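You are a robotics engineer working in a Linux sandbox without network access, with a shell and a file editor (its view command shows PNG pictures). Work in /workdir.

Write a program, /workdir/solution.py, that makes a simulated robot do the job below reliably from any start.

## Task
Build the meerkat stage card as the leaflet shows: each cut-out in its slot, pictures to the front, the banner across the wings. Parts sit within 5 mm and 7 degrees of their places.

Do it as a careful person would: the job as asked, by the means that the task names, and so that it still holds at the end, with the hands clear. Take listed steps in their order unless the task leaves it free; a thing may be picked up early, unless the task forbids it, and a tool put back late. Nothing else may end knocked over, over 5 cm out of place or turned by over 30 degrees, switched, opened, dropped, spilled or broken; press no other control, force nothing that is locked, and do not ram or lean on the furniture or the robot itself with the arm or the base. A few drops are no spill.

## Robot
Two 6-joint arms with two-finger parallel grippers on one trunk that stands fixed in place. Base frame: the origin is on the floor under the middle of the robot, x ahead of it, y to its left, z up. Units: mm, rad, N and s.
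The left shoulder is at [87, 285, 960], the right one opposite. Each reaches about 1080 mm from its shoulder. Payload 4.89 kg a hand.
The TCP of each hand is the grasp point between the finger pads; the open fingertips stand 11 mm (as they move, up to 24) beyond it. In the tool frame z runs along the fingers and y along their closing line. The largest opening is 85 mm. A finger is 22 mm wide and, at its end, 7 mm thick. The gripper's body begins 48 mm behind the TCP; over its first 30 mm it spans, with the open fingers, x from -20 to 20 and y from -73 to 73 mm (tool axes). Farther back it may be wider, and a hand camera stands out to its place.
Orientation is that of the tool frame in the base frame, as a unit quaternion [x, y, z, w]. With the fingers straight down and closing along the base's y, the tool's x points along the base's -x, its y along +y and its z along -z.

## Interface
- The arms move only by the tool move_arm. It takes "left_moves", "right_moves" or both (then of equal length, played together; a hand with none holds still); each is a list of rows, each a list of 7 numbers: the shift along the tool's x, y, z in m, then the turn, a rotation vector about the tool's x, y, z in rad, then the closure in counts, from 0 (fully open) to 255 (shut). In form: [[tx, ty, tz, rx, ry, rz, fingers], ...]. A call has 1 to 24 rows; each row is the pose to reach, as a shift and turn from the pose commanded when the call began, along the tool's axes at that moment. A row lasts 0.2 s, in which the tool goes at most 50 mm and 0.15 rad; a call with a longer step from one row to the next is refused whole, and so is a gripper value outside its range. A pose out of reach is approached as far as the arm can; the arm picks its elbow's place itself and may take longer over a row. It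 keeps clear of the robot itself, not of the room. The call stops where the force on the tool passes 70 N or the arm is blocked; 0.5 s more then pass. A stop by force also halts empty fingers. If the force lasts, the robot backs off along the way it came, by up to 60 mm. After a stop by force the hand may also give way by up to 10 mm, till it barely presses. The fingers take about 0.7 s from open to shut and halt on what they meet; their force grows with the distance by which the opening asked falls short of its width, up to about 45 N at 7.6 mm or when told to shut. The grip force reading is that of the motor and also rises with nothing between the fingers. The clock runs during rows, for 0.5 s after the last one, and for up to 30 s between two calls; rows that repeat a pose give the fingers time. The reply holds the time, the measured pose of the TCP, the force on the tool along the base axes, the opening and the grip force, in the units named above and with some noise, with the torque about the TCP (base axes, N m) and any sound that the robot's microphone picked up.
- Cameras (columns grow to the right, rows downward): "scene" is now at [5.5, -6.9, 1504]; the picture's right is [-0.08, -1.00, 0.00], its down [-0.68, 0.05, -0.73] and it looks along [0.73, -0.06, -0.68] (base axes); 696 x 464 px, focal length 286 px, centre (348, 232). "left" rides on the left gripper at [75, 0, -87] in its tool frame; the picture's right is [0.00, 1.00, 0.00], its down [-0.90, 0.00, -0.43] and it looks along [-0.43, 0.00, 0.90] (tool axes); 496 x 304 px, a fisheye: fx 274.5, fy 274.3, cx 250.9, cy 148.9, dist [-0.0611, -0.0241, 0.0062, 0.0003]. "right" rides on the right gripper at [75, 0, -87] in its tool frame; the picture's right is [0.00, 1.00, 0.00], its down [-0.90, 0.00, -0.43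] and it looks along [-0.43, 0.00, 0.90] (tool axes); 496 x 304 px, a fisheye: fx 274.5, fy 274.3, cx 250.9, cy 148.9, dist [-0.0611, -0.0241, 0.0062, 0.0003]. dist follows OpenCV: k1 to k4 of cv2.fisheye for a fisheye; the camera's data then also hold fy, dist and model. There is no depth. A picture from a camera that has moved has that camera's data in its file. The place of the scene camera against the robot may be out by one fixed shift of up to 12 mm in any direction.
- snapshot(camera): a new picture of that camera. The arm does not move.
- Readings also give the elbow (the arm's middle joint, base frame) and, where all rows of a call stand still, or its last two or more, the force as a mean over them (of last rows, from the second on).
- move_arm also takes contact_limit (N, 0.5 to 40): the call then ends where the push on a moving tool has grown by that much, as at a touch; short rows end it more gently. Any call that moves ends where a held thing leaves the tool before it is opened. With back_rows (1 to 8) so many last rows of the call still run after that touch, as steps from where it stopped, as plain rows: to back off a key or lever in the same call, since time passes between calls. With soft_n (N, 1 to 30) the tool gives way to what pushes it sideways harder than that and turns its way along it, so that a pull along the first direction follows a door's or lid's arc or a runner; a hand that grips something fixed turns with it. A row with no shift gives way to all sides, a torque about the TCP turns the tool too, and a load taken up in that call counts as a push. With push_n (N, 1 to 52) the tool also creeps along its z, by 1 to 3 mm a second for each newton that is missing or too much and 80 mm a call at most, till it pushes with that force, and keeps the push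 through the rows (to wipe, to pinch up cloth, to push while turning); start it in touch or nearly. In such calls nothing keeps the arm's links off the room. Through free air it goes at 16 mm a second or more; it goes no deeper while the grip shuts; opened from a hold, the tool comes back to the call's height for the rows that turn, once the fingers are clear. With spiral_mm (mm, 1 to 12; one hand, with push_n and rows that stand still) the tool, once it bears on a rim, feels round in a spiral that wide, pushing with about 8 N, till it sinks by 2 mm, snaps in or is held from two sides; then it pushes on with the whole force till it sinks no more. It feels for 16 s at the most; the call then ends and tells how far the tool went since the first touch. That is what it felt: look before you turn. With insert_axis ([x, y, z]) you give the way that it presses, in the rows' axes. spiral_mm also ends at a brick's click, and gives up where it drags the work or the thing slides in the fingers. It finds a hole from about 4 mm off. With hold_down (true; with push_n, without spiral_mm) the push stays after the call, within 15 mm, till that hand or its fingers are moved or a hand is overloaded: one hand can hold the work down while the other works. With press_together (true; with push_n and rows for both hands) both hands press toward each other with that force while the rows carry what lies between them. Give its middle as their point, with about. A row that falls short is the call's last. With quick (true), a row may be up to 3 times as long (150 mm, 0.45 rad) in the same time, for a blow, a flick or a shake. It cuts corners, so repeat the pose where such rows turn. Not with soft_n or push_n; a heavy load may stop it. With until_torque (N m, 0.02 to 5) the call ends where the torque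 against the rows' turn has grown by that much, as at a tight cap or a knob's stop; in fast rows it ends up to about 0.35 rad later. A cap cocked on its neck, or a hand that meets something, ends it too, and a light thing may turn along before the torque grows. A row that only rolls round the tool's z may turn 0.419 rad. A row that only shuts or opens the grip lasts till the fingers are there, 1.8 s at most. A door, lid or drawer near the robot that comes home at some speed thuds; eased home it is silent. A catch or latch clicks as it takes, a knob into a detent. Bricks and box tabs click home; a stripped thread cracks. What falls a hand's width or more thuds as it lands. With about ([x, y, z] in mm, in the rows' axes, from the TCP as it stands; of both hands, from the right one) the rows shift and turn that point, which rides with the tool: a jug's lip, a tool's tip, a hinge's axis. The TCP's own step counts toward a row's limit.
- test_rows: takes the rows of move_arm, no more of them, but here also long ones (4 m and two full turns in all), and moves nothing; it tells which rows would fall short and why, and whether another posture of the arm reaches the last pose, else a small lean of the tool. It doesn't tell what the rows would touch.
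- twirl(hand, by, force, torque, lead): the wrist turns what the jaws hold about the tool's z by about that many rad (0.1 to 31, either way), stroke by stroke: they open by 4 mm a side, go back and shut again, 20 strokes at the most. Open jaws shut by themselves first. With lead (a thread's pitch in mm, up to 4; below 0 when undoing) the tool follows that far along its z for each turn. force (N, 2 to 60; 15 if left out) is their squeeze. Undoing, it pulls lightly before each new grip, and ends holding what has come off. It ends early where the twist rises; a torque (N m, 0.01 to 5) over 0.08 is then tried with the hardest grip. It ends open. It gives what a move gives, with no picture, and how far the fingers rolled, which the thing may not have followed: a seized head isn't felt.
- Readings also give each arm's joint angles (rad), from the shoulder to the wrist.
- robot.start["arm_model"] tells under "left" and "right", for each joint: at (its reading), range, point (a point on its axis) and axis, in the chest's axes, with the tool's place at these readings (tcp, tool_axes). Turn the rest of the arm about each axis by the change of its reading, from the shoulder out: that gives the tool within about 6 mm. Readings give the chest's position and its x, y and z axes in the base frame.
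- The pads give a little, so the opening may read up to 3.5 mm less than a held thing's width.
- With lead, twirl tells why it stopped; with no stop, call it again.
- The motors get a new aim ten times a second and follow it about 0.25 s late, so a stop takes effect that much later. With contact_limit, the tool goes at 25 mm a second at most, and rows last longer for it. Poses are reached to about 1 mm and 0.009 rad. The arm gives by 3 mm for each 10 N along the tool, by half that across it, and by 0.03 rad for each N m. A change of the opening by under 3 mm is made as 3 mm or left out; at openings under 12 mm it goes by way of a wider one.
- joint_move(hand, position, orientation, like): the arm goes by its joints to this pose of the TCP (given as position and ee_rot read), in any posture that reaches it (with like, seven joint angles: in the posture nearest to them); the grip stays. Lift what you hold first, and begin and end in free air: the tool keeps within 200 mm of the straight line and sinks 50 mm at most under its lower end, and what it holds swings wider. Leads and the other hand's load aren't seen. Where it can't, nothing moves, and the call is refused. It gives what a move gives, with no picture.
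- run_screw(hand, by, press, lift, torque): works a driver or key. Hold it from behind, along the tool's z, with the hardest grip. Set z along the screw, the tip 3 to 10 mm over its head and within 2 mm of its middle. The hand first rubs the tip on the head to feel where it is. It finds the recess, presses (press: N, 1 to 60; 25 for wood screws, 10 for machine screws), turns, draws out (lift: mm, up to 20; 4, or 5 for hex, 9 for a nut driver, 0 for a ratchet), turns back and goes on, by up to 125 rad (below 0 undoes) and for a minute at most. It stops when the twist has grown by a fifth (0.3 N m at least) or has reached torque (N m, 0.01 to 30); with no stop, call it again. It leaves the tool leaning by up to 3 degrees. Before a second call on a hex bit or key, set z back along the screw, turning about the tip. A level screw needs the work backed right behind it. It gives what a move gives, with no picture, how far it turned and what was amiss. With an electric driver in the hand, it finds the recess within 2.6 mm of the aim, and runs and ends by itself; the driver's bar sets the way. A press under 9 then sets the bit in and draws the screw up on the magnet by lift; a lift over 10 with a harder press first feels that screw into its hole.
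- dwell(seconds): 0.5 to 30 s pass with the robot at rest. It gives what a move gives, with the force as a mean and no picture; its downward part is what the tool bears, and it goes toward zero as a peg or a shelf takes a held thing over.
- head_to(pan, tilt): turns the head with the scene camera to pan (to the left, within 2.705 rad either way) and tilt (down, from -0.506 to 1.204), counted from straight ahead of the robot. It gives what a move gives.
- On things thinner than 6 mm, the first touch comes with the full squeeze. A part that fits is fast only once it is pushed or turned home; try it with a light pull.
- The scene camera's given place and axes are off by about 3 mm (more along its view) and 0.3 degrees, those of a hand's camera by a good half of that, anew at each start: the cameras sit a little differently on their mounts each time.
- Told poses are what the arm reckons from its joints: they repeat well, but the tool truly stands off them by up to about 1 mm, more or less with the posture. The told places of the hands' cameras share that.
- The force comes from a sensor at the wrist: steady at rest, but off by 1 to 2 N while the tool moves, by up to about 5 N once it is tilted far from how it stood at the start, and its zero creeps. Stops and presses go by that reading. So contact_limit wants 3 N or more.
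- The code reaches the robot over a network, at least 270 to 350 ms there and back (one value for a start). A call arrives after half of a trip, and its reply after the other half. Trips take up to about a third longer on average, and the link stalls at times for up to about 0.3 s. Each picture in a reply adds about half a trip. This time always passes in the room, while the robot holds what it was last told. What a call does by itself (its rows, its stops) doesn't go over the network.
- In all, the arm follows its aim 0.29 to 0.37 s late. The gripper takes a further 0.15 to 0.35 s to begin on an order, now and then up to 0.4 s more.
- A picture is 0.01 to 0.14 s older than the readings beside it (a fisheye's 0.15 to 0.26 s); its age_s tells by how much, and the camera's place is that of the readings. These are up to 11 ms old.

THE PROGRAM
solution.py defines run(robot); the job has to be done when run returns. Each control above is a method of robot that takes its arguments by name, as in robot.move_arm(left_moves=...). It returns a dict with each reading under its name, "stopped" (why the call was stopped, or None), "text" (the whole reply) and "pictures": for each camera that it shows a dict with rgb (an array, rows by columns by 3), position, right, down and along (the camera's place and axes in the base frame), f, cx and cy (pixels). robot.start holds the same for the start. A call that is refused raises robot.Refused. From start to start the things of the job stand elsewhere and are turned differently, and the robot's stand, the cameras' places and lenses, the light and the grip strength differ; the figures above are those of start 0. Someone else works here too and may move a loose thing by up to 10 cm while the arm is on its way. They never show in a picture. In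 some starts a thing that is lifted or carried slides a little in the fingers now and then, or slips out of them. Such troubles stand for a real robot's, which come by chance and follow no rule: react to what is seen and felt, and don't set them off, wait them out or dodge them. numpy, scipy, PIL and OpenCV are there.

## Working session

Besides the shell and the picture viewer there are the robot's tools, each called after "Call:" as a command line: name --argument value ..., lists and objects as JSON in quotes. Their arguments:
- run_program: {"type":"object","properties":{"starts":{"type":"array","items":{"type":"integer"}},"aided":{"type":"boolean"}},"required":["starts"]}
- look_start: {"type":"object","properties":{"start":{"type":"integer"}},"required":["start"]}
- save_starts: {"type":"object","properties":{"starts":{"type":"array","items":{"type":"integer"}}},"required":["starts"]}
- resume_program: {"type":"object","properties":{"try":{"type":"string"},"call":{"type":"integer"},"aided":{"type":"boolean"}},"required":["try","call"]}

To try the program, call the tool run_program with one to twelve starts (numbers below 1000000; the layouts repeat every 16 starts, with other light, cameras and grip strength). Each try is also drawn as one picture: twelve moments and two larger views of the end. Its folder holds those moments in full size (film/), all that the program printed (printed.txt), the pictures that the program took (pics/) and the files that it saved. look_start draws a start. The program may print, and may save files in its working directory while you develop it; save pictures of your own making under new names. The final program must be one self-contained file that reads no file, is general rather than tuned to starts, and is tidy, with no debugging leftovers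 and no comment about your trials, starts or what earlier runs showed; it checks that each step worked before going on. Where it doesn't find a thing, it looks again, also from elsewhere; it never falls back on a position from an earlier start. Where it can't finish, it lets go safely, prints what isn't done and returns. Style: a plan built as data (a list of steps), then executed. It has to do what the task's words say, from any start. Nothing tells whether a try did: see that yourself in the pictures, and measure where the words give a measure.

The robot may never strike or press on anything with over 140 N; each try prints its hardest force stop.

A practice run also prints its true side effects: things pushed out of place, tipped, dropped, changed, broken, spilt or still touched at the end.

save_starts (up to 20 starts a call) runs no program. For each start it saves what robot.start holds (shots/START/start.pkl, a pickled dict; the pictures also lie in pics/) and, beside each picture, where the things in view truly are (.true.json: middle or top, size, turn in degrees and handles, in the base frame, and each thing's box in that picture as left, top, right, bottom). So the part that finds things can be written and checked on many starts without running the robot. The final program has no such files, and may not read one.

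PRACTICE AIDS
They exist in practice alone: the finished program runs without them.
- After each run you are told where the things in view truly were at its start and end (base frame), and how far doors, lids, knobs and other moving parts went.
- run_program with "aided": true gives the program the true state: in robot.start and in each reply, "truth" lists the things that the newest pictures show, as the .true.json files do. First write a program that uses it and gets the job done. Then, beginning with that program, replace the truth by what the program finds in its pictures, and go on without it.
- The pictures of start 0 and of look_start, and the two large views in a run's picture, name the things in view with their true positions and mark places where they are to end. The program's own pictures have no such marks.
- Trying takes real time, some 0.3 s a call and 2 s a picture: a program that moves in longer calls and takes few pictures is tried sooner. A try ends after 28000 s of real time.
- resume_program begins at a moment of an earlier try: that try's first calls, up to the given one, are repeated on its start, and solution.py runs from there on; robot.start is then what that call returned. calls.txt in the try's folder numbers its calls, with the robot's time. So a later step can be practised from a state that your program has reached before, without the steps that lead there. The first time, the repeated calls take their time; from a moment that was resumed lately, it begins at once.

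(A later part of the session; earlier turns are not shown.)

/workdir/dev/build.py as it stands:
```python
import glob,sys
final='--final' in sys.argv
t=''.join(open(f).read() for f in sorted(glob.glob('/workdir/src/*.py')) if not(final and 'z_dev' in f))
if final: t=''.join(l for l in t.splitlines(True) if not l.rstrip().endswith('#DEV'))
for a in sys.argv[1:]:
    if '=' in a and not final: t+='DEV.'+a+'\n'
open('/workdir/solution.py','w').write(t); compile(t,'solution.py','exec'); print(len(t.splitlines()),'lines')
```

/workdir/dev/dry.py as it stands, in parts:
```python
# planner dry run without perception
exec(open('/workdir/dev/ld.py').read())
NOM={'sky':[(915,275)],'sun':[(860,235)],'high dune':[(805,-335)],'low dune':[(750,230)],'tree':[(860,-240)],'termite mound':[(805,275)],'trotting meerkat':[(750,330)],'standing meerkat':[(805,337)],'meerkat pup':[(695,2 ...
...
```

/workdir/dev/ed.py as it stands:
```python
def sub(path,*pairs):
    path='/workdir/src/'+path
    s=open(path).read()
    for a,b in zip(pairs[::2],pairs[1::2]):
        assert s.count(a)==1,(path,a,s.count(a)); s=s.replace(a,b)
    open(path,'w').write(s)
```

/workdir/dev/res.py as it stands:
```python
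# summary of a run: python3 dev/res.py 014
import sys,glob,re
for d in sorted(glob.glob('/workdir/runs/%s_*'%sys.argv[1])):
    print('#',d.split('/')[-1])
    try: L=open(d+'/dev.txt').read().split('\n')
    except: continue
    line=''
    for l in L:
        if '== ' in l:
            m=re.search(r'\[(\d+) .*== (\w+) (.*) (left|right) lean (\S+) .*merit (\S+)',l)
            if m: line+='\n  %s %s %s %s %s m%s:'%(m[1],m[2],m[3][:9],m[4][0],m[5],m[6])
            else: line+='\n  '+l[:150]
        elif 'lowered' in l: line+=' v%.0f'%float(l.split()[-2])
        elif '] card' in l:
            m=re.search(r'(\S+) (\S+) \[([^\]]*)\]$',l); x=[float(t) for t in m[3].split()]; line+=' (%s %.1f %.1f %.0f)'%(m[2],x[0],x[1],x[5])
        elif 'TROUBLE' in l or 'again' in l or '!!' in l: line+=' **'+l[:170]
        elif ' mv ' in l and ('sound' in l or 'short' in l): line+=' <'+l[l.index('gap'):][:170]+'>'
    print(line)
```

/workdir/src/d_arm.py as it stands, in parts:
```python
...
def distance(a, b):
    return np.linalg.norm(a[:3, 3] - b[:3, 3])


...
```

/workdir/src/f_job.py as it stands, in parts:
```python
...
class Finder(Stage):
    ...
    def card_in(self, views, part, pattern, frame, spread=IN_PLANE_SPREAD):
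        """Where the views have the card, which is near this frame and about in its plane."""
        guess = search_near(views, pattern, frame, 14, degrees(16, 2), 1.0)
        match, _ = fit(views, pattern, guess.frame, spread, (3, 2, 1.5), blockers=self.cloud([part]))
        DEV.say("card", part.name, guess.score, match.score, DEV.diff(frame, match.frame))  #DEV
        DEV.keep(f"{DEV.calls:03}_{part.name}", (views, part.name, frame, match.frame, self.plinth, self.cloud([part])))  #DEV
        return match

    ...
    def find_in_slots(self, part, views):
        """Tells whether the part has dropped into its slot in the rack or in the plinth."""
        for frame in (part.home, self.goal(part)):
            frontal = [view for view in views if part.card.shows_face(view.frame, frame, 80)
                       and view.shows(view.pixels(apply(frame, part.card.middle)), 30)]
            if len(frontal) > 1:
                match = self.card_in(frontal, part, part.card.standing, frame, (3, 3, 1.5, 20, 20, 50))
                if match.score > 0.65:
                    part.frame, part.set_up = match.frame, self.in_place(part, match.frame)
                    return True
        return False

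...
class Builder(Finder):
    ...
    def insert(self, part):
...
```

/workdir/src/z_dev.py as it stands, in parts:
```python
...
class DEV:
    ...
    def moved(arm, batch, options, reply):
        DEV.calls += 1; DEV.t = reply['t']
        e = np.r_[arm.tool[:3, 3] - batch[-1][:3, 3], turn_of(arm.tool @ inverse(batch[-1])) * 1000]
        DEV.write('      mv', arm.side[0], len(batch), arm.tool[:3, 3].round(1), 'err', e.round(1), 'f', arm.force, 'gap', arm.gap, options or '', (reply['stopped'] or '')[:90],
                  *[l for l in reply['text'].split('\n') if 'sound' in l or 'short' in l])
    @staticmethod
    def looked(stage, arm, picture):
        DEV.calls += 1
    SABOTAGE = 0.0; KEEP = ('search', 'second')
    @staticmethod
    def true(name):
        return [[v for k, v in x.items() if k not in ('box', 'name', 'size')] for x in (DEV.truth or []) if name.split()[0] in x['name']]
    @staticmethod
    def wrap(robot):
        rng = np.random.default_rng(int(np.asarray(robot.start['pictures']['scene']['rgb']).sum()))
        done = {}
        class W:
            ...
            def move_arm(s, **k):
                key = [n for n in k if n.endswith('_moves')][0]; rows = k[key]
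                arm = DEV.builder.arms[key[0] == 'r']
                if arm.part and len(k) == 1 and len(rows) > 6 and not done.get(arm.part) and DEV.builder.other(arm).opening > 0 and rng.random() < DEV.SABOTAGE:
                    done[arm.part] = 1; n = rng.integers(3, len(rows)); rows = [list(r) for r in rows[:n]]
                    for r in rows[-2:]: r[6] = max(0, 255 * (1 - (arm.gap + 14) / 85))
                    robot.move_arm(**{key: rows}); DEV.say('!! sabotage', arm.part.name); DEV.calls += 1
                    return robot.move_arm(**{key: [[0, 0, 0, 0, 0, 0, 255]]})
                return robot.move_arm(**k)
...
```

Call:
run_program --starts '[48,52,54]' --aided true

```text
start 48: the program ran to its end; ended at 886 s after 369 calls; force stops 0; side effects: none; picture: runs/018_start48/film.png
truly, at the start (base frame, mm): sky panel middle [915.0, 275.0, 807.0], turned -90.0 degrees; sun cut-out middle [860.0, 235.0, 800.0], turned -90.0 degrees; high dune cut-out middle [805.0, -335.0, 777.0], turned -90.0 degrees; low dune cut-out middle [750.0, 230.0, 772.0], turned -90.0 degrees; tree cut-out middle [860.0, -240.0, 793.0], turned -90.0 degrees; termite mound cut-out middle [805.0, 275.0, 781.0], turned -90.0 degrees; trotting meerkat cut-out middle [750.0, 330.0, 777.0], turned -90.0 degrees; standing meerkat cut-out middle [805.0, 337.0, 790.0], turned -90.0 degrees; meerkat pup cut-out middle [695.0, 213.0, 771.0], turned -90.0 degrees; grass cut-out middle [695.0, 335.0, 762.0], turned -90.0 degrees; grass cut-out middle [805.0, -225.0, 762.0], turned -90.0 degrees; boulder cut-out middle [695.0, 275.0, 762.0], turned -90.0 degrees; aloe cut-out middle [805.0, 213.0, 768.0], turned -90.0 degrees; purple wing middle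 [860.0, 335.0, 811.0], turned -90.0 degrees; purple wing middle [860.0, -350.0, 811.0], turned -90.0 degrees; greeting banner middle [750.0, -295.0, 763.0], turned -90.0 degrees
truly, at the end (base frame, mm): sky panel middle [898.0, 0.0, 807.0], turned -90.0 degrees; sun cut-out middle [870.0, -48.0, 800.0], turned -90.0 degrees; high dune cut-out middle [842.0, 48.0, 777.0], turned -90.0 degrees; low dune cut-out middle [842.0, -48.0, 772.0], turned -90.0 degrees; tree cut-out middle [814.0, 57.0, 793.0], turned -90.0 degrees; termite mound cut-out middle [814.0, -68.0, 781.0], turned -90.0 degrees; trotting meerkat cut-out middle [786.0, 56.0, 777.0], turned -90.0 degrees; standing meerkat cut-out middle [786.0, 0.0, 790.0], turned -90.0 degrees; meerkat pup cut-out middle [786.0, -46.0, 771.0], turned -90.0 degrees; grass cut-out middle [756.0, 70.0, 762.0], turned -90.0 degrees; grass cut-out middle [756.0, -70.0, 762.0], turned -90.0 degrees; boulder cut-out middle [756.0, 24.0, 762.0], turned -90.0 degrees; aloe cut-out middle [756.0, -22.0, 768.0], turned -90.0 degrees; purple wing middle [756.0, 110.0, 811.0], turned 0.0 degrees; purple wing middle [757.0, -110.0, 811.0], turned 180.0 degrees; greeting banner middle [756.0, 0.0, 867.0], turned -90.0 degrees
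set up the sky: the left arm did not get through: it fell short
set up the standing meerkat: the standing meerkat slipped out of the fingers
set up the wing: the wing slipped out of the fingers
set up the wing: the wing slipped out of the fingers
The stage card is built.

start 52: the program ran to its end; ended at 1048 s after 445 calls; force stops 0; side effects: none; picture: runs/018_start52/film.png
truly, at the start (base frame, mm): sky panel middle [965.0, 325.0, 807.0], turned -90.0 degrees; sun cut-out middle [910.0, 285.0, 800.0], turned -90.0 degrees; high dune cut-out middle [855.0, -285.0, 777.0], turned -90.0 degrees; low dune cut-out middle [800.0, 280.0, 772.0], turned -90.0 degrees; tree cut-out middle [910.0, -190.0, 793.0], turned -90.0 degrees; termite mound cut-out middle [855.0, 325.0, 781.0], turned -90.0 degrees; trotting meerkat cut-out middle [800.0, 380.0, 777.0], turned -90.0 degrees; standing meerkat cut-out middle [855.0, 387.0, 790.0], turned -90.0 degrees; meerkat pup cut-out middle [745.0, 263.0, 771.0], turned -90.0 degrees; grass cut-out middle [745.0, 385.0, 762.0], turned -90.0 degrees; grass cut-out middle [855.0, -175.0, 762.0], turned -90.0 degrees; boulder cut-out middle [745.0, 325.0, 762.0], turned -90.0 degrees; aloe cut-out middle [855.0, 263.0, 768.0], turned -90.0 degrees; purple wing middle [910.0, 385.0, 811.0], turned -90.0 degrees; purple wing middle [910.0, -300.0, 811.0], turned -90.0 degrees; greeting banner middle [800.0, -245.0, 763.0], turned -90.0 degrees
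truly, at the end (base frame, mm): sky panel middle [948.0, 49.0, 807.0], turned -90.0 degrees; sun cut-out middle [920.0, 1.0, 800.0], turned -89.0 degrees; high dune cut-out middle [892.0, 98.0, 777.0], turned -90.0 degrees; low dune cut-out middle [892.0, 2.0, 772.0], turned -90.0 degrees; tree cut-out middle [864.0, 107.0, 793.0], turned -90.0 degrees; termite mound cut-out middle [864.0, -18.0, 781.0], turned -90.0 degrees; trotting meerkat cut-out middle [836.0, 105.0, 777.0], turned -90.0 degrees; standing meerkat cut-out middle [836.0, 49.0, 790.0], turned -89.0 degrees; meerkat pup cut-out middle [836.0, 3.0, 771.0], turned -90.0 degrees; grass cut-out middle [806.0, 120.0, 762.0], turned -90.0 degrees; grass cut-out middle [806.0, -21.0, 762.0], turned -90.0 degrees; boulder cut-out middle [806.0, 73.0, 762.0], turned -90.0 degrees; aloe cut-out middle [806.0, 27.0, 768.0], turned -90.0 degrees; purple wing middle [805.0, 159.0, 811.0], turned 0.0 degrees; purple wing middle [806.0, -61.0, 811.0], turned -180.0 degrees; greeting banner middle [805.0, 48.0, 867.0], turned -90.0 degrees
set up the sun: the sun slipped out of the fingers
set up the trotting meerkat: the right arm did not get through: it fell short
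set up the standing meerkat: the standing meerkat slipped out of the fingers
set up the boulder: the boulder doesn't go into its slot
set up the aloe: the aloe slipped out of the fingers
The stage card is built.

start 54: the program ran to its end; ended at 1139 s after 465 calls; force stops 0; side effects: none; picture: runs/018_start54/film.png
truly, at the start (base frame, mm): sky panel middle [915.0, 225.0, 807.0], turned -90.0 degrees; sun cut-out middle [860.0, 185.0, 800.0], turned -90.0 degrees; high dune cut-out middle [805.0, -385.0, 777.0], turned -90.0 degrees; low dune cut-out middle [750.0, 180.0, 772.0], turned -90.0 degrees; tree cut-out middle [860.0, -290.0, 793.0], turned -90.0 degrees; termite mound cut-out middle [805.0, 225.0, 781.0], turned -90.0 degrees; trotting meerkat cut-out middle [750.0, 280.0, 777.0], turned -90.0 degrees; standing meerkat cut-out middle [805.0, 287.0, 790.0], turned -90.0 degrees; meerkat pup cut-out middle [695.0, 163.0, 771.0], turned -90.0 degrees; grass cut-out middle [695.0, 285.0, 762.0], turned -90.0 degrees; grass cut-out middle [805.0, -275.0, 762.0], turned -90.0 degrees; boulder cut-out middle [695.0, 225.0, 762.0], turned -90.0 degrees; aloe cut-out middle [805.0, 163.0, 768.0], turned -90.0 degrees; purple wing middle [860.0, 285.0, 811.0], turned -90.0 degrees; purple wing middle [860.0, -400.0, 811.0], turned -90.0 degrees; greeting banner middle [750.0, -345.0, 763.0], turned -90.0 degrees
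truly, at the end (base frame, mm): sky panel middle [898.0, -50.0, 807.0], turned -90.0 degrees; sun cut-out middle [870.0, -98.0, 800.0], turned -90.0 degrees; high dune cut-out middle [842.0, -2.0, 777.0], turned -90.0 degrees; low dune cut-out middle [842.0, -98.0, 772.0], turned -90.0 degrees; tree cut-out middle [814.0, 8.0, 793.0], turned -90.0 degrees; termite mound cut-out middle [814.0, -118.0, 781.0], turned -90.0 degrees; trotting meerkat cut-out middle [786.0, 6.0, 777.0], turned -90.0 degrees; standing meerkat cut-out middle [786.0, -50.0, 790.0], turned -90.0 degrees; meerkat pup cut-out middle [786.0, -96.0, 771.0], turned -90.0 degrees; grass cut-out middle [756.0, 20.0, 762.0], turned -90.0 degrees; grass cut-out middle [756.0, -120.0, 762.0], turned -90.0 degrees; boulder cut-out middle [756.0, -26.0, 762.0], turned -90.0 degrees; aloe cut-out middle [756.0, -72.0, 768.0], turned -90.0 degrees; purple wing middle [756.0, 60.0, 811.0], turned 0.0 degrees; purple wing middle [756.0, -160.0, 811.0], turned 0.0 degrees; greeting banner middle [756.0, -50.0, 867.0], turned -90.0 degrees
set up the low dune: the low dune slipped out of the fingers
set up the tree: the tree slipped out of the fingers
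set up the boulder: the boulder slipped out of the fingers
set up the grass: the grass slipped out of the fingers
set up the wing: the wing slipped out of the fingers
set up the wing: the wing slipped out of the fingers
The stage card is built.
```

```bash
cd /workdir; python3 dev/res.py 018 | grep -E '^#|\*\*|pass' | cut -c1-900
```

```text
# 018_start48
  51 take sky l 30 m-0.2: **[56 124s] !! sabotage sky **[58 127s] TROUBLE the left arm did not get through: it fell short (0.85 -5.1 -18.2 -39) (0.92 -0.7 0.6 -0) v0 (0.97 0.7 -0.3 -1)
  179 take standing  l 0 m0.29: **[183 443s] !! sabotage standing meerkat **[185 447s] TROUBLE the standing meerkat slipped out of the fingers (0.96 0.8 0.6 7)
  291 take wing r 0 m0.77: **[297 720s] TROUBLE the wing slipped out of the fingers (0.9 -0.2 0.1 -1)
  311 take wing r 0 m0.77: **[316 764s] TROUBLE the wing slipped out of the fingers (0.95 -0.3 -0.0 -1)
# 018_start52
  66 take sun l 30 m-3.14: **[70 160s] !! sabotage sun **[72 164s] TROUBLE the sun slipped out of the fingers (0.93 1.3 0.4 5)
  107 pass high dune l 50 m-1.0: (0.92 -0.5 -1.3 7) (1.0 0.3 -0.3 -8) v-1 (0.93 0.1 -0.4 3)
  176 take trotting  l -30 m-4.48: <gap 85.2   right hand out of reach, approached as far as the arm can: row 16 (row 16: the arm would meet the other arm; short by 13.0 mm and 0.017 rad)> **[185 467s] TROUBLE the right arm did not get through: it fell short (0.85 2.5 -1.3 36) v0 (0.9 -0.3 0.5 -8)
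  210 take standing  l 0 m0.1: **[214 542s] !! sabotage standing meerkat **[216 546s] TROUBLE the standing meerkat slipped out of the fingers (0.95 1.7 -0.2 3)
  246 take boulder l 0 m-2.34: (0.88 -1.5 1.3 -18) v13 v14 v14 v13 v13 v14 v14 v14 v14 v13 v14 v14 v14 v14 v14 v14 v14 v13 v13 v13 v14 v14 v14 v14 **[304 713s] TROUBLE the boulder doesn't go into its slot (0.92 1.2 -1.3 3) v0 (0.82 0.6 -0.1 11)
  314 take aloe l -20 m-0.35: **[319 753s] !! sabotage aloe **[321 756s] TROUBLE the aloe slipped out of the fingers (0.78 2.1 -0.1 -11)
# 018_start54
  51 take sky l 40 m-0.37: **[57 129s] !! sabotage sky (0.84 -37.5 -17.6 3) (0.87 -0.9 0.7 4) v14 v14 v1 (0.93 0.6 -0.1 1)
  104 take low dune r -40 m-1.1: **[110 259s] !! sabotage low dune **[112 265s] TROUBLE the low dune slipped out of the fingers (0.85 -0.0 0.0 -5)
  140 take tree r 0 m0.76: **[145 354s] !! sabotage tree **[147 358s] TROUBLE the tree slipped out of the fingers (0.92 0.7 0.1 8)
  206 take standing  l 0 m0.0: **[210 520s] !! sabotage standing meerkat (0.78 -0.5 -16.1 -3) (0.9 0.2 -0.2 3) v-0 (0.98 0.4 -0.1 -1)
  224 take boulder l 0 m-2.34: **[228 562s] !! sabotage boulder **[230 566s] TROUBLE the boulder slipped out of the fingers (0.83 0.2 -0.6 10)
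  300 take grass r 0 m-0.04: **[305 745s] !! sabotage grass **[307 750s] TROUBLE the grass slipped out of the fingers (0.84 -0.3 0.5 -6)
  352 take wing r 0 m0.77: **[359 876s] TROUBLE the wing slipped out of the fingers (0.37 13.1 2.6 230) (0.49 6.9 -11.3 -277) **[373 907s] !! guess wing 0.29 0.66 [ 787.48 -413.31  778.63] [ 1.   -0.01 -0.06] **[385 940s] !! second look 0.65 [ 0.46  0.57 -0.3  -3.62 -8.18 47.14] [[[756.0, 59.0, 811.0], 0.0, 1, [744.0, 878.0]], [[788.0, -414.0, 776.0], 54.0, 93, [752.0, 801.0]]] **[385 940s] !! rescue width 3.0 fingers [ 0.34  0.73 -0.6 ] tips [ 9.11 61.92  0.  ]
  385 take wing r -40 m-0.96: **[391 958s] TROUBLE the wing slipped out of the fingers (0.41 1.4 3.5 29) **[406 993s] !! guess wing 0.44 0.69 [ 782.84 -412.97  776.97] [ 1.   -0.05 -0.07] **[418 1026s] !! second look 0.66 [-0.58 -0.26  0.07 -0.95 -4.31 -1.54] [[[756.0, 59.0, 811.0], 0.0, 1, [744.0, 878.0]], [[784.0, -414.0, 776.0], 62.0, 93, [752.0, 801.0]]] **[418 1026s] !! rescue width 3.0 fingers [ 0.33  0.73 -0.6 ] tips [ 9.11 61.92  0.  ]
```

```bash
cd /workdir; grep -A9 "== take wing right" runs/018_start48/dev.txt | cut -c1-260 | head -34; grep -E -B3 "TROUBLE the wing" runs/018_start54/dev.txt | cut -c1-260
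```

```text
[291 704s] == take wing right lean 0 tips [  1.  100.2] cam 1.0 merit 0.77
      mv l 14 [ 560.2  450.4 1049.7] err [ 0.   0.5 -0.3  4.   2.  -2. ] f [0.1 0.5 0.4] gap 12.9  
      mv r 1 [724.9  54.1 852.7] err [-0.2  0.1 -0.1  0.   0.   0. ] f [1.7 1.7 1.7] gap 12.9  
      mv r 15 [ 860.8 -351.1  912.2] err [-0.1 -0.2 -0.6  3.8 -0.8  0.4] f [0.1 0.1 0.3] gap 12.9  
      mv r 8 [ 860.9 -350.7  883.4] err [ 0.   0.2  0.6 -4.7 -0.8 -1. ] f [-0.2 -0.2  0.4] gap 12.9 {'contact_limit': 8} 
      mv r 1 [ 860.8 -350.8  883.5] err [-0.1 -0.1  0.1 -1.4  1.4 -0. ] f [-0.7  0.1  0.4] gap 3.0  
      mv r 7 [ 860.7 -350.7  913.5] err [-0.1  0.1  0.   1.4 -1.4  0. ] f [-0.5  0.2 -0.9] gap 0.0  stopped in row 7 (right hand): the held thing left the tool; the commanded pose is now the
[297 720s] TROUBLE the wing slipped out of the fingers
      mv r 5 [ 860.6 -351.   963.4] err [-0.1 -0.3 -0.1  0.   0.   0. ] f [-0.2  0.1 -0.3] gap 0.0  
      mv r 18 [ 762.7 -350.4  918.6] err [-0.  -0.4  0.2  2.  -4.1  0.4] f [0.2 0.3 1. ] gap 0.0  
--
[311 751s] == take wing right lean 0 tips [  1.  100.2] cam 1.0 merit 0.77
      mv r 1 [ 800.4 -401.2  916.9] err [ 0.1  0.1 -0.1  0.   0.   0. ] f [0.5 0.7 0.7] gap 13.3  
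      mv r 11 [ 859.2 -350.4  913.5] err [-0.7  0.4  0.6  6.   1.9 -4.5] f [-0.3 -0.1  0. ] gap 13.3  
      mv r 9 [ 860.1 -350.8  882.9] err [ 0.2 -0.  -0.  -2.5  1.9  2.6] f [ 0.1 -0.3  0.3] gap 13.3 {'contact_limit': 8} 
      mv r 1 [ 860.  -350.8  883. ] err [-0.1  0.   0.1  0.   0.   0. ] f [-0.5 -0.4  0.6] gap 3.0  
      mv r 7 [ 859.9 -350.8  912.4] err [-0.1  0.  -0.6  0.   0.   0. ] f [ 0.  -0.1 -0.6] gap 0.0  stopped in row 7 (right hand): the held thing left the tool; the commanded pose is now the
[316 764s] TROUBLE the wing slipped out of the fingers
      mv r 5 [ 860.2 -350.8  962.3] err [ 0.3  0.  -0.1  0.   0.   0. ] f [ 0.4 -0.2 -0.1] gap 0.0  
      mv r 18 [ 761.7 -350.2  919. ] err [-0.4 -0.3  0.6 -2.4 -1.7  1.6] f [0.6 0.5 0.7] gap 0.0  
      mv r 1 [ 761.7 -350.2  919. ] err [0.  0.  0.  1.6 0.  2.4] f [0.5 0.3 0.9] gap 85.1  
--
[330 795s] == take wing right lean 0 tips [  1.  100.2] cam 1.0 merit 0.77
      mv r 1 [ 799.8 -400.4  917.2] err [ 0.1  0.  -0.1  0.   0.   0. ] f [0.5 0.7 0.5] gap 13.3  
      mv r 11 [ 865.8 -351.2  912.6] err [-0.8 -0.5 -0.1  0.  -0.  -1.5] f [ 0.1 -0.3 -0.5] gap 13.3  
      mv r 8 [ 866.9 -351.2  882.9] err [ 0.3 -0.5  0.2  0.  -0.  -1.5] f [ 0.1 -0.1  0.2] gap 12.9 {'contact_limit': 8} 
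      mv r 1 [ 865.7 -351.3  881.6] err [-1.2 -0.1 -1.3 -1.3  1.4  2.9] f [-3.8  0.   0.5] gap 3.3  
      mv r 7 [ 867.  -350.5  912.6] err [ 1.3  0.8  1.  -0.1 -2.8 -2.8] f [ 0.   0.4 -1. ] gap 3.0  
      mv r 15 [ 755.8 -109.8  912.3] err [ 0.  -0.3 -1.2 -3.9  8.   5.9] f [-0.1 -0.5 -0.4] gap 3.0  
      mv l 1 [ 560.4  450.2 1049.6] err [ 0.2 -0.2 -0.1  0.   0.   0. ] f [-0.1  0.   0.4] gap 84.7  
      mv l 19 [724.4 -53.7 855.6] err [-0.4  0.3  0.8 -0.8  0.7 -0.4] f [0.9 0.3 1.2] gap 84.7  
[339 818s] plinth 0.94 [ 0.04 -0.33  0.11  0.09  0.18 -2.13]
      mv r 1 [ 859.6 -401.   882.7] err [0.  0.  0.1 0.  0.  0. ] f [0.1 0.7 0.4] gap 2.7  
      mv r 7 [ 859.6 -400.9  912.1] err [ 0.   0.1 -0.6  0.   0.   0. ] f [ 0.4  0.3 -0.2] gap 2.7  
      mv r 15 [ 806.2 -276.8  912.9] err [  51.4 -116.8    0.2   -6.1    0.   758.4] f [ 0.1  0.4 -0.7] gap 0.0  stopped in row 7 (right hand): the held thing left the tool; the commanded pose is now the
[359 876s] TROUBLE the wing slipped out of the fingers
--
      mv r 11 [ 774.2 -439.2  799.5] err [-0.6  0.3 -0.1  0.6  5.9  1.7] f [-0.6  0.2  0.1] gap 12.3 {'contact_limit': 8} 
      mv r 1 [ 774.1 -439.2  799.6] err [-0.1  0.   0.1 -2.1 -0.2 -1.6] f [-0.7  0.2  0. ] gap 2.7  
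      mv r 8 [ 774.1 -439.4  832.6] err [ 0.  -0.2  0.3  0.   0.   0. ] f [-0.9  0.5 -0.2] gap 0.0  stopped in row 7 (right hand): the held thing left the tool; the commanded pose is now the
[391 958s] TROUBLE the wing slipped out of the fingers
```

```bash
cd /workdir; python3 - <<'E'
import sys; sys.path.insert(0,'/workdir/dev')
from ed import sub
sub('f_job.py','''                match = self.card_in(frontal, part, part.card.standing, frame, (3, 3, 1.5, 20, 20, 50))
                if match.score > 0.65:
''','''                match = self.card_in(frontal, part, part.card.standing, frame)
                if match.score > 0.65 and distance(match.frame, frame) < 8:
''')
sub('z_dev.py',"len(rows) > 6 and not done","len(rows) > 6 and np.linalg.norm(rows[-1][:3]) > 0.07 and arm.part.name not in DEV.SPARE and not done","SABOTAGE = 0.0;","SPARE = ('sky',); SABOTAGE = 0.0;")
E
python3 dev/build.py SABOTAGE=0.3
```

```text
1646 lines
```

Call:
run_program --starts '[56,57,58,61]' --aided true

```text
start 56: the program ran to its end; ended at 1551 s after 626 calls; force stops 0; side effects: none; picture: runs/019_start56/film.png
truly, at the start (base frame, mm): sky panel middle [915.0, 275.0, 807.0], turned -90.0 degrees; sun cut-out middle [860.0, 235.0, 800.0], turned -90.0 degrees; high dune cut-out middle [805.0, -335.0, 777.0], turned -90.0 degrees; low dune cut-out middle [750.0, 230.0, 772.0], turned -90.0 degrees; tree cut-out middle [860.0, -240.0, 793.0], turned -90.0 degrees; termite mound cut-out middle [805.0, 275.0, 781.0], turned -90.0 degrees; trotting meerkat cut-out middle [750.0, 330.0, 777.0], turned -90.0 degrees; standing meerkat cut-out middle [805.0, 337.0, 790.0], turned -90.0 degrees; meerkat pup cut-out middle [695.0, 213.0, 771.0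], turned -90.0 degrees; grass cut-out middle [695.0, 335.0, 762.0], turned -90.0 degrees; grass cut-out middle [805.0, -225.0, 762.0], turned -90.0 degrees; boulder cut-out middle [695.0, 275.0, 762.0], turned -90.0 degrees; aloe cut-out middle [805.0, 213.0, 768.0], turned -90.0 degrees; purple wing middle [860.0, 335.0, 811.0], turned -90.0 degrees; purple wing middle [860.0, -350.0, 811.0], turned -90.0 degrees; greeting banner middle [750.0, -295.0, 763.0], turned -90.0 degrees
truly, at the end (base frame, mm): sky panel middle [898.0, 0.0, 807.0], turned -90.0 degrees; sun cut-out middle [870.0, -48.0, 800.0], turned -90.0 degrees; high dune cut-out middle [842.0, 48.0, 777.0], turned -90.0 degrees; low dune cut-out middle [842.0, -48.0, 772.0], turned -90.0 degrees; tree cut-out middle [814.0, 58.0, 793.0], turned -90.0 degrees; termite mound cut-out middle [814.0, -68.0, 781.0], turned -90.0 degrees; trotting meerkat cut-out middle [786.0, 56.0, 777.0], turned -90.0 degrees; standing meerkat cut-out middle [786.0, 0.0, 790.0], turned -90.0 degrees; meerkat pup cut-out middle [786.0, -46.0, 771.0], turned -90.0 degrees; grass cut-out middle [756.0, 70.0, 762.0], turned -90.0 degrees; grass cut-out middle [756.0, -70.0, 762.0], turned -90.0 degrees; boulder cut-out middle [756.0, 24.0, 762.0], turned -90.0 degrees; aloe cut-out middle [756.0, -22.0, 768.0], turned -90.0 degrees; purple wing middle [756.0, 110.0, 811.0], turned 0.0 degrees; purple wing middle [773.0, -276.0, 777.0], turned -103.0 degrees; greeting banner middle [750.0, -295.0, 763.0], turned -90.0 degrees
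set up the grass: the grass slipped out of the fingers
set up the grass: the fingers missed the grass
set up the grass: the left arm did not get through: stopped in row 1 (left hand): the held thing left the tool; the commanded pose is now the measured one
set up the grass: the fingers missed the grass
set up the wing: the wing slipped out of the fingers
set up the wing: the fingers missed the wing
set up the wing: the fingers missed the wing
set up the wing: the fingers missed the wing
set up the wing: the fingers missed the wing
set up the wing: the fingers missed the wing
set up the wing: the fingers missed the wing
set up the wing: the fingers missed the wing
Not done: set up the wing; set up the banner; take the hands clear

start 57: the program ran to its end; ended at 459 s after 186 calls; force stops 0; side effects: none; picture: runs/019_start57/film.png
truly, at the start (base frame, mm): sky panel middle [965.0, 275.0, 807.0], turned -90.0 degrees; sun cut-out middle [910.0, 235.0, 800.0], turned -90.0 degrees; high dune cut-out middle [855.0, -335.0, 777.0], turned -90.0 degrees; low dune cut-out middle [800.0, 230.0, 772.0], turned -90.0 degrees; tree cut-out middle [910.0, -240.0, 793.0], turned -90.0 degrees; termite mound cut-out middle [855.0, 275.0, 781.0], turned -90.0 degrees; trotting meerkat cut-out middle [800.0, 330.0, 777.0], turned -90.0 degrees; standing meerkat cut-out middle [855.0, 337.0, 790.0], turned -90.0 degrees; meerkat pup cut-out middle [745.0, 213.0, 771.0], turned -90.0 degrees; grass cut-out middle [745.0, 335.0, 762.0], turned -90.0 degrees; grass cut-out middle [855.0, -225.0, 762.0], turned -90.0 degrees; boulder cut-out middle [745.0, 275.0, 762.0], turned -90.0 degrees; aloe cut-out middle [855.0, 213.0, 768.0], turned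 -90.0 degrees; purple wing middle [910.0, 335.0, 811.0], turned -90.0 degrees; purple wing middle [910.0, -350.0, 811.0], turned -90.0 degrees; greeting banner middle [800.0, -295.0, 763.0], turned -90.0 degrees
truly, at the end (base frame, mm): sky panel middle [932.0, 225.0, 813.0], turned -92.0 degrees; sun cut-out middle [908.0, 235.0, 800.0], turned -90.0 degrees; high dune cut-out middle [855.0, -335.0, 777.0], turned -90.0 degrees; low dune cut-out middle [800.0, 230.0, 772.0], turned -90.0 degrees; tree cut-out middle [910.0, -240.0, 793.0], turned -90.0 degrees; termite mound cut-out middle [855.0, 275.0, 781.0], turned -90.0 degrees; trotting meerkat cut-out middle [800.0, 330.0, 777.0], turned -90.0 degrees; standing meerkat cut-out middle [855.0, 337.0, 790.0], turned -90.0 degrees; meerkat pup cut-out middle [745.0, 213.0, 771.0], turned -90.0 degrees; grass cut-out middle [745.0, 335.0, 762.0], turned -90.0 degrees; grass cut-out middle [855.0, -225.0, 762.0], turned -90.0 degrees; boulder cut-out middle [745.0, 275.0, 762.0], turned -90.0 degrees; aloe cut-out middle [855.0, 213.0, 768.0], turned -90.0 degrees; purple wing middle [908.0, 336.0, 812.0], turned -90.0 degrees; purple wing middle [910.0, -350.0, 811.0], turned -90.0 degrees; greeting banner middle [800.0, -295.0, 763.0], turned -90.0 degrees
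set up the sky: the sky slipped out of the fingers
set up the sky: the fingers can't get at the sky where it lies
set up the sky: the fingers can't get at the sky where it lies
set up the sky: the fingers can't get at the sky where it lies
set up the sky: the fingers can't get at the sky where it lies
set up the sky: the fingers can't get at the sky where it lies
set up the sky: the fingers can't get at the sky where it lies
set up the sky: the fingers can't get at the sky where it lies
Not done: set up the sky; set up the sun; set up the high dune; set up the low dune; set up the termite mound; set up the tree; set up the trotting meerkat; set up the meerkat pup; set up the standing meerkat; set up the boulder; set up the aloe; set up the grass; set up the grass; set up the wing; set up the wing; set up the banner; take the hands clear

start 58: the program ran to its end; ended at 1542 s after 613 calls; force stops 0; side effects: none; picture: runs/019_start58/film.png
truly, at the start (base frame, mm): sky panel middle [915.0, 275.0, 807.0], turned -90.0 degrees; sun cut-out middle [860.0, 235.0, 800.0], turned -90.0 degrees; high dune cut-out middle [805.0, -335.0, 777.0], turned -90.0 degrees; low dune cut-out middle [750.0, 230.0, 772.0], turned -90.0 degrees; tree cut-out middle [860.0, -240.0, 793.0], turned -90.0 degrees; termite mound cut-out middle [805.0, 275.0, 781.0], turned -90.0 degrees; trotting meerkat cut-out middle [750.0, 330.0, 777.0], turned -90.0 degrees; standing meerkat cut-out middle [805.0, 337.0, 790.0], turned -90.0 degrees; meerkat pup cut-out middle [695.0, 213.0, 771.0], turned -90.0 degrees; grass cut-out middle [695.0, 335.0, 762.0], turned -90.0 degrees; grass cut-out middle [805.0, -225.0, 762.0], turned -90.0 degrees; boulder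 cut-out middle [695.0, 275.0, 762.0], turned -90.0 degrees; aloe cut-out middle [805.0, 213.0, 768.0], turned -90.0 degrees; purple wing middle [860.0, 335.0, 811.0], turned -90.0 degrees; purple wing middle [860.0, -350.0, 811.0], turned -90.0 degrees; greeting banner middle [750.0, -295.0, 763.0], turned -90.0 degrees
truly, at the end (base frame, mm): sky panel middle [898.0, -3.0, 807.0], turned -90.0 degrees; sun cut-out middle [871.0, -51.0, 800.0], turned -90.0 degrees; high dune cut-out middle [842.0, 44.0, 777.0], turned -90.0 degrees; low dune cut-out middle [843.0, -52.0, 772.0], turned -90.0 degrees; tree cut-out middle [814.0, 54.0, 793.0], turned -90.0 degrees; termite mound cut-out middle [815.0, -71.0, 781.0], turned -90.0 degrees; trotting meerkat cut-out middle [786.0, 52.0, 777.0], turned -90.0 degrees; standing meerkat cut-out middle [786.0, -4.0, 790.0], turned -90.0 degrees; meerkat pup cut-out middle [786.0, -50.0, 771.0], turned -90.0 degrees; grass cut-out middle [695.0, 335.0, 762.0], turned -90.0 degrees; grass cut-out middle [805.0, -225.0, 762.0], turned -90.0 degrees; boulder cut-out middle [756.0, 20.0, 762.0], turned -90.0 degrees; aloe cut-out middle [832.0, 140.0, 741.0], turned 84.0 degrees; purple wing middle [860.0, 335.0, 811.0], turned -90.0 degrees; purple wing middle [860.0, -350.0, 811.0], turned -90.0 degrees; greeting banner middle [750.0, -295.0, 763.0], turned -90.0 degrees
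set up the sun: the sun slipped out of the fingers
set up the termite mound: the termite mound slipped out of the fingers
set up the tree: the tree slipped out of the fingers
set up the aloe: the aloe slipped out of the fingers
set up the aloe: the fingers missed the aloe
set up the aloe: the fingers missed the aloe
set up the aloe: the fingers missed the aloe
set up the aloe: the fingers missed the aloe
set up the aloe: the fingers can't get at the aloe where it lies
set up the aloe: the fingers can't get at the aloe where it lies
set up the aloe: the fingers can't get at the aloe where it lies
Not done: set up the aloe; set up the grass; set up the grass; set up the wing; set up the wing; set up the banner; take the hands clear

start 61: the program ran to its end; ended at 720 s after 287 calls; force stops 0; side effects: none; picture: runs/019_start61/film.png
truly, at the start (base frame, mm): sky panel middle [965.0, 225.0, 807.0], turned -90.0 degrees; sun cut-out middle [910.0, 185.0, 800.0], turned -90.0 degrees; high dune cut-out middle [855.0, -385.0, 777.0], turned -90.0 degrees; low dune cut-out middle [800.0, 180.0, 772.0], turned -90.0 degrees; tree cut-out middle [910.0, -290.0, 793.0], turned -90.0 degrees; termite mound cut-out middle [855.0, 225.0, 781.0], turned -90.0 degrees; trotting meerkat cut-out middle [800.0, 280.0, 777.0], turned -90.0 degrees; standing meerkat cut-out middle [855.0, 287.0, 790.0], turned -90.0 degrees; meerkat pup cut-out middle [745.0, 163.0, 771.0], turned -90.0 degrees; grass cut-out middle [745.0, 285.0, 762.0], turned -90.0 degrees; grass cut-out middle [855.0, -275.0, 762.0], turned -90.0 degrees; boulder cut-out middle [745.0, 225.0, 762.0], turned -90.0 degrees; aloe cut-out middle [855.0, 163.0, 768.0], turned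 -90.0 degrees; purple wing middle [910.0, 285.0, 811.0], turned -90.0 degrees; purple wing middle [910.0, -400.0, 811.0], turned -90.0 degrees; greeting banner middle [800.0, -345.0, 763.0], turned -90.0 degrees
truly, at the end (base frame, mm): sky panel middle [948.0, -52.0, 807.0], turned -89.0 degrees; sun cut-out middle [798.0, 89.0, 749.0], turned 82.0 degrees; high dune cut-out middle [855.0, -385.0, 777.0], turned -90.0 degrees; low dune cut-out middle [800.0, 180.0, 772.0], turned -90.0 degrees; tree cut-out middle [910.0, -290.0, 793.0], turned -90.0 degrees; termite mound cut-out middle [855.0, 225.0, 781.0], turned -90.0 degrees; trotting meerkat cut-out middle [800.0, 280.0, 777.0], turned -90.0 degrees; standing meerkat cut-out middle [855.0, 287.0, 790.0], turned -90.0 degrees; meerkat pup cut-out middle [745.0, 163.0, 771.0], turned -90.0 degrees; grass cut-out middle [745.0, 285.0, 762.0], turned -90.0 degrees; grass cut-out middle [855.0, -275.0, 762.0], turned -90.0 degrees; boulder cut-out middle [745.0, 225.0, 762.0], turned -90.0 degrees; aloe cut-out middle [855.0, 163.0, 768.0], turned -90.0 degrees; purple wing middle [910.0, 285.0, 811.0], turned -90.0 degrees; purple wing middle [910.0, -400.0, 811.0], turned -90.0 degrees; greeting banner middle [800.0, -345.0, 763.0], turned -90.0 degrees
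set up the sun: the sun slipped out of the fingers
set up the sun: the fingers missed the sun
set up the sun: the fingers missed the sun
set up the sun: the left arm did not get through: stopped in row 1 (left hand): the held thing left the tool; the commanded pose is now the measured one
set up the sun: the fingers missed the sun
set up the sun: the fingers missed the sun
set up the sun: the fingers missed the sun
set up the sun: the fingers missed the sun
Not done: set up the sun; set up the high dune; set up the low dune; set up the termite mound; set up the tree; set up the trotting meerkat; set up the meerkat pup; set up the standing meerkat; set up the boulder; set up the aloe; set up the grass; set up the grass; set up the wing; set up the wing; set up the banner; take the hands clear
```

```bash
cd /workdir; for s in 56 58 61; do echo "# $s"; awk '/sabotage/{c=1} c' runs/019_start$s/dev.txt | grep -E -A7 '!! rescue' | grep -vE "== take|^--" | cut -c1-175 | sed 's/err \[[^]]*\]//' | grep -E "rescue|limit|TROUBLE|mv . 1 " | head -22; done; grep -h "second look" runs/019_start{56,58,61}/dev.txt | cut -c1-200 | awk 'NR%2'
```

```text
# 56
[266 641s] !! rescue width 42.0 fingers [ 0.03  0.03 -1.  ] tips [ 0.   -2.    0.02]
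      mv l 1 [698.8 225.3 917. ]  f [ 0.8 -1.2  0. ] gap 52.0  
      mv l 11 [724.9 267.6 785.1]  f [ 0.3  0.2 -0.1] gap 52.0 {'contact_limit': 8} 
      mv l 10 [725.1 267.4 779. ]  f [ 0.4 -0.1 -0.4] gap 52.0 {'contact_limit': 4} stopped in row 8 (left hand): the force on the tool chan
      mv l 1 [725.2 267.7 784.4]  f [-0.5 -0.9  6.3] gap 0.0  
[300 720s] !! rescue width 42.0 fingers [ 0.03  0.02 -1.  ] tips [ 0.   -2.    0.02]
      mv l 1 [698.4 241.3 916.9]  f [ 0.9 -1.1 -0.4] gap 52.4  
      mv l 11 [724.9 281.6 785.6]  f [-0.3 -0.1 -1.4] gap 52.4 {'contact_limit': 8} 
      mv l 10 [725.  282.3 778.7]  f [-0.4  0.1 -0.4] gap 52.4 {'contact_limit': 4} stopped in row 10 (left hand): the force on the tool cha
      mv l 1 [725.2 282.7 784.7]  f [ 0.  -1.   1.2] gap 0.0  stopped in row 1 (left hand): the held thing left the tool; the commanded pose
[306 736s] !! rescue width 42.0 fingers [ 0.03  0.02 -1.  ] tips [ 0.   -2.    0.02]
      mv l 1 [725.  282.5 783.6]  f [-0.3  0.1  0. ] gap 52.7  
      mv l 12 [725.5 282.4 785.4]  f [ 0.1  0.1 -1.1] gap 52.7 {'contact_limit': 8} 
      mv l 10 [725.7 281.9 781. ]  f [ 0.  -0.3 -0.7] gap 52.7 {'contact_limit': 4} stopped in row 8 (left hand): the force on the tool chan
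      mv l 1 [725.5 281.9 784.8]  f [ 0.6 -0.6  5.2] gap 0.0  
[340 815s] !! rescue width 42.0 fingers [ 0.02  0.01 -1.  ] tips [ 0.   -2.    0.02]
      mv l 1 [699.7 253.7 916.2]  f [ 1.  -1.4 -0.7] gap 52.4  
      mv l 12 [726.3 294.3 785.4]  f [-0.2 -0.2 -1.2] gap 52.4 {'contact_limit': 8} 
      mv l 10 [726.3 294.3 778.8]  f [0.2 0.1 0.4] gap 52.4 {'contact_limit': 4} stopped in row 8 (left hand): the force on the tool changed
      mv l 1 [726.5 294.4 780.8]  f [ 0.2  0.2 -0.6] gap 42.2  
[438 1045s] !! rescue width 3.0 fingers [ 0.94 -0.24 -0.26] tips [  1.   106.16   0.  ]
      mv l 12 [ 666.  -255.3  810.1]  f [ 1.1 -6.3 -2.2] gap 12.9 {'contact_limit': 8} stopped in row 7 (left hand): the arm was block
# 58
[99 235s] !! rescue width 3.0 fingers [-0.07 -0.02 -1.  ] tips [ 6.77 29.29  0.  ]
      mv l 1 [828.9  67.3 917.2]  f [ 0.1 -0.3  1. ] gap 13.1  
      mv l 11 [862.5 120.8 790. ]  f [-0.1 -0.6  0.7] gap 13.1 {'contact_limit': 8} 
      mv l 1 [862.5 120.8 790. ]  f [ 0.  -0.5  0.6] gap 2.8  
[187 473s] !! rescue width 44.71 fingers [ 0.04  0.02 -1.  ] tips [-1.38  5.81 -0.52]
      mv l 1 [796.3  87.  916.4]  f [ 0.1 -0.9  0.5] gap 55.2  
      mv l 12 [820.1 143.6 785.1]  f [-0.5 -0.9  0.8] gap 55.2 {'contact_limit': 8} 
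      mv l 10 [820.3 143.5 776.7]  f [-1.  -1.   0.4] gap 55.2 {'contact_limit': 4} 
      mv l 1 [820.3 143.5 778.4]  f [ 0.  -0.9  0.6] gap 44.4  
[353 892s] !! rescue width 36.9 fingers [ 0.05 -0.38 -0.92] tips [ 6.48 -0.44 -0.93]
      mv l 1 [747.3 100.7 917. ]  f [ 0.1 -0.2  0.4] gap 47.1  
      mv l 12 [781.  141.4 780.4]  f [-0.9 -1.3  0.5] gap 47.1 {'contact_limit': 8} 
      mv l 10 [781.1 140.3 776.2]  f [-1.  -1.1  1.7] gap 47.1 {'contact_limit': 4} stopped in row 8 (left hand): the force on the tool chan
      mv l 1 [781.  140.5 777.9]  f [-0.7 -1.1  2.3] gap 0.0  
[387 978s] !! rescue width 30.0 fingers [ 0.11 -0.37 -0.92] tips [  0.   -10.    -1.94]
      mv l 1 [759.8  99.8 916.8]  f [ 0.7 -0.3  0.4] gap 40.5  
      mv l 12 [802.  137.1 783.6]  f [-0.9 -1.4  0.2] gap 40.5 {'contact_limit': 8} 
      mv l 10 [801.8 134.7 779. ]  f [-1.1 -1.   0.9] gap 40.5 {'contact_limit': 4} stopped in row 9 (left hand): the force on the tool chan
      mv l 1 [803.  133.9 784. ]  f [-0.9 -4.6  8.1] gap 6.4  
[445 1123s] !! rescue width 3.0 fingers [-0.12 -0.55 -0.82] tips [ 0.26 -7.22  0.  ]
      mv l 1 [743.6  86.7 916.8]  f [ 0.  -0.7 -0.5] gap 13.1  
      mv l 12 [764.5 137.9 785.3]  f [-1.3 -0.7 -0.2] gap 13.1 {'contact_limit': 8} 
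# 61
[99 245s] !! rescue width 45.71 fingers [-0.06  0.44 -0.9 ] tips [ 1.22 75.91 -0.72]
      mv l 1 [772.5  51.9 915.3]  f [-0.5  0.7 -0.1] gap 56.4  
      mv l 11 [772.1  85.2 775.5]  f [-0.2  0.7 -0.2] gap 56.4 {'contact_limit': 8} 
      mv l 10 [772.5  87.2 772.2]  f [-1.   0.6  0.3] gap 56.4 {'contact_limit': 4} stopped in row 7 (left hand): the force on the tool chan
      mv l 1 [773.2  85.7 776.3]  f [0.  0.6 3.3] gap 0.0  
[133 331s] !! rescue width 45.71 fingers [-0.02  0.44 -0.9 ] tips [ 1.22 75.91 -0.72]
      mv l 1 [772.4  49.9 915.8]  f [-0.3  0.8  0.1] gap 56.4  
      mv l 11 [772.   86.3 774.9]  f [-1.1  0.1 -0.3] gap 56.4 {'contact_limit': 8} 
      mv l 10 [771.9  87.8 771.8]  f [-1.9  0.4  0.8] gap 56.4 {'contact_limit': 4} stopped in row 7 (left hand): the force on the tool chan
      mv l 1 [772.5  86.5 776.3]  f [ 1.3 -0.5  4.9] gap 0.0  
[167 417s] !! rescue width 45.71 fingers [-0.01  0.41 -0.91] tips [ 1.22 75.91 -0.72]
      mv l 1 [769.4  47.  915.1]  f [-0.5  0.8  0.1] gap 56.4  
      mv l 12 [769.3  85.8 774.7]  f [-1.2  1.   0.1] gap 56.4 {'contact_limit': 8} 
      mv l 10 [768.9  87.5 771.2]  f [-0.9  0.2  0.5] gap 56.4 {'contact_limit': 4} stopped in row 8 (left hand): the force on the tool chan
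      mv l 1 [770.   85.6 776.5]  f [-1.1  0.2 -0.6] gap 0.0  stopped in row 1 (left hand): the held thing left the tool; the commanded pose
[173 435s] !! rescue width 45.71 fingers [-0.01  0.41 -0.91] tips [ 1.22 75.91 -0.72]
      mv l 1 [770.4  85.9 775.8]  f [-1.1  0.6 -0.8] gap 56.1  
      mv l 12 [768.2  84.5 774.7]  f [-1.1  0.3 -0.6] gap 56.1 {'contact_limit': 8} 
      mv l 10 [768.2  85.8 771.8]  f [-1.1 -0.1  1. ] gap 56.1 {'contact_limit': 4} stopped in row 6 (left hand): the force on the tool chan
      mv l 1 [768.7  84.4 775.5]  f [-0.4  0.3  4.5] gap 0.0  
[207 518s] !! rescue width 45.71 fingers [-0.01  0.39 -0.92] tips [ 1.22 75.91 -0.72]
      mv l 1 [763.4  45.8 915.4]  f [-0.2  0.5 -0.8] gap 56.4  
[266 641s] !! second look 0.89 [-0.13 -0.17  0.28  1.98  2.2  -3.71] [[[731.0, 268.0, 759.0], -89.0, 90, [758.0, 761.0]], [[805.0, -225.0, 762.0], -90.0, 0, [744.0, 780.0]]]
[340 815s] !! second look 0.91 [ 0.   -0.18  0.38 -0.24  3.23  4.37] [[[732.0, 296.0, 759.0], -83.0, 90, [758.0, 761.0]], [[805.0, -225.0, 762.0], -90.0, 0, [744.0, 780.0]]]
[468 1125s] !! second look 0.91 [ -0.05   0.    -0.32   0.67 -10.85  -1.58] [[[756.0, 110.0, 811.0], 0.0, 0, [744.0, 878.0]], [[773.0, -276.0, 777.0], -103.0, 75, [757.0, 798.0]]]
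[528 1287s] !! second look 0.9 [  0.06   0.22  -0.19  -1.13 -12.95   0.1 ] [[[756.0, 110.0, 811.0], 0.0, 0, [744.0, 878.0]], [[773.0, -276.0, 777.0], -103.0, 75, [757.0, 798.0]]]
[588 1449s] !! second look 0.93 [-0.06  0.09 -0.32  0.01 -6.55  0.76] [[[756.0, 110.0, 811.0], 0.0, 0, [744.0, 878.0]], [[773.0, -276.0, 777.0], -103.0, 75, [757.0, 798.0]]]
[99 235s] !! second look 0.78 [ -0.01   0.08   0.32  -1.16 -10.71  -2.03] [[[862.0, 108.0, 775.0], -90.0, 80, [742.0, 808.0]]]
[353 892s] !! second look 0.81 [ -0.07  -0.16   0.87 -28.85 -18.18   2.95] [[[780.0, 141.0, 751.0], -141.0, 110, [736.0, 766.0]]]
[421 1064s] !! second look 0.55 [  2.35   0.33  -0.02 -28.38  23.48 -22.16] [[[800.0, 140.0, 741.0], 85.0, 90, [740.0, 743.0]]]
[477 1202s] !! second look 0.83 [-0.19  0.08  0.17  6.52  9.82  0.11] [[[800.0, 140.0, 741.0], 85.0, 90, [740.0, 743.0]]]
[535 1349s] !! second look 0.45 [ -2.39   0.3    0.53 -28.23  29.62  -8.97] [[[832.0, 140.0, 741.0], 84.0, 90, [740.0, 743.0]]]
[584 1472s] !! second look 0.37 [ 2.01 -0.97  0.79  6.57 11.62 -6.64] [[[832.0, 140.0, 741.0], 84.0, 90, [740.0, 743.0]]]
[99 245s] !! second look 0.92 [ 0.08  0.02  0.01 -0.8  -3.32  1.68] [[[806.0, 96.0, 751.0], 88.0, 86, [734.0, 767.0]]]
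[167 417s] !! second look 0.9 [-0.06 -0.07 -0.24  2.71 -4.87 -0.7 ] [[[803.0, 91.0, 750.0], 81.0, 86, [735.0, 765.0]]]
[241 605s] !! second look 0.92 [ 0.13 -0.1   0.25  0.37 -1.61  0.33] [[[796.0, 89.0, 749.0], 83.0, 87, [735.0, 764.0]]]
```

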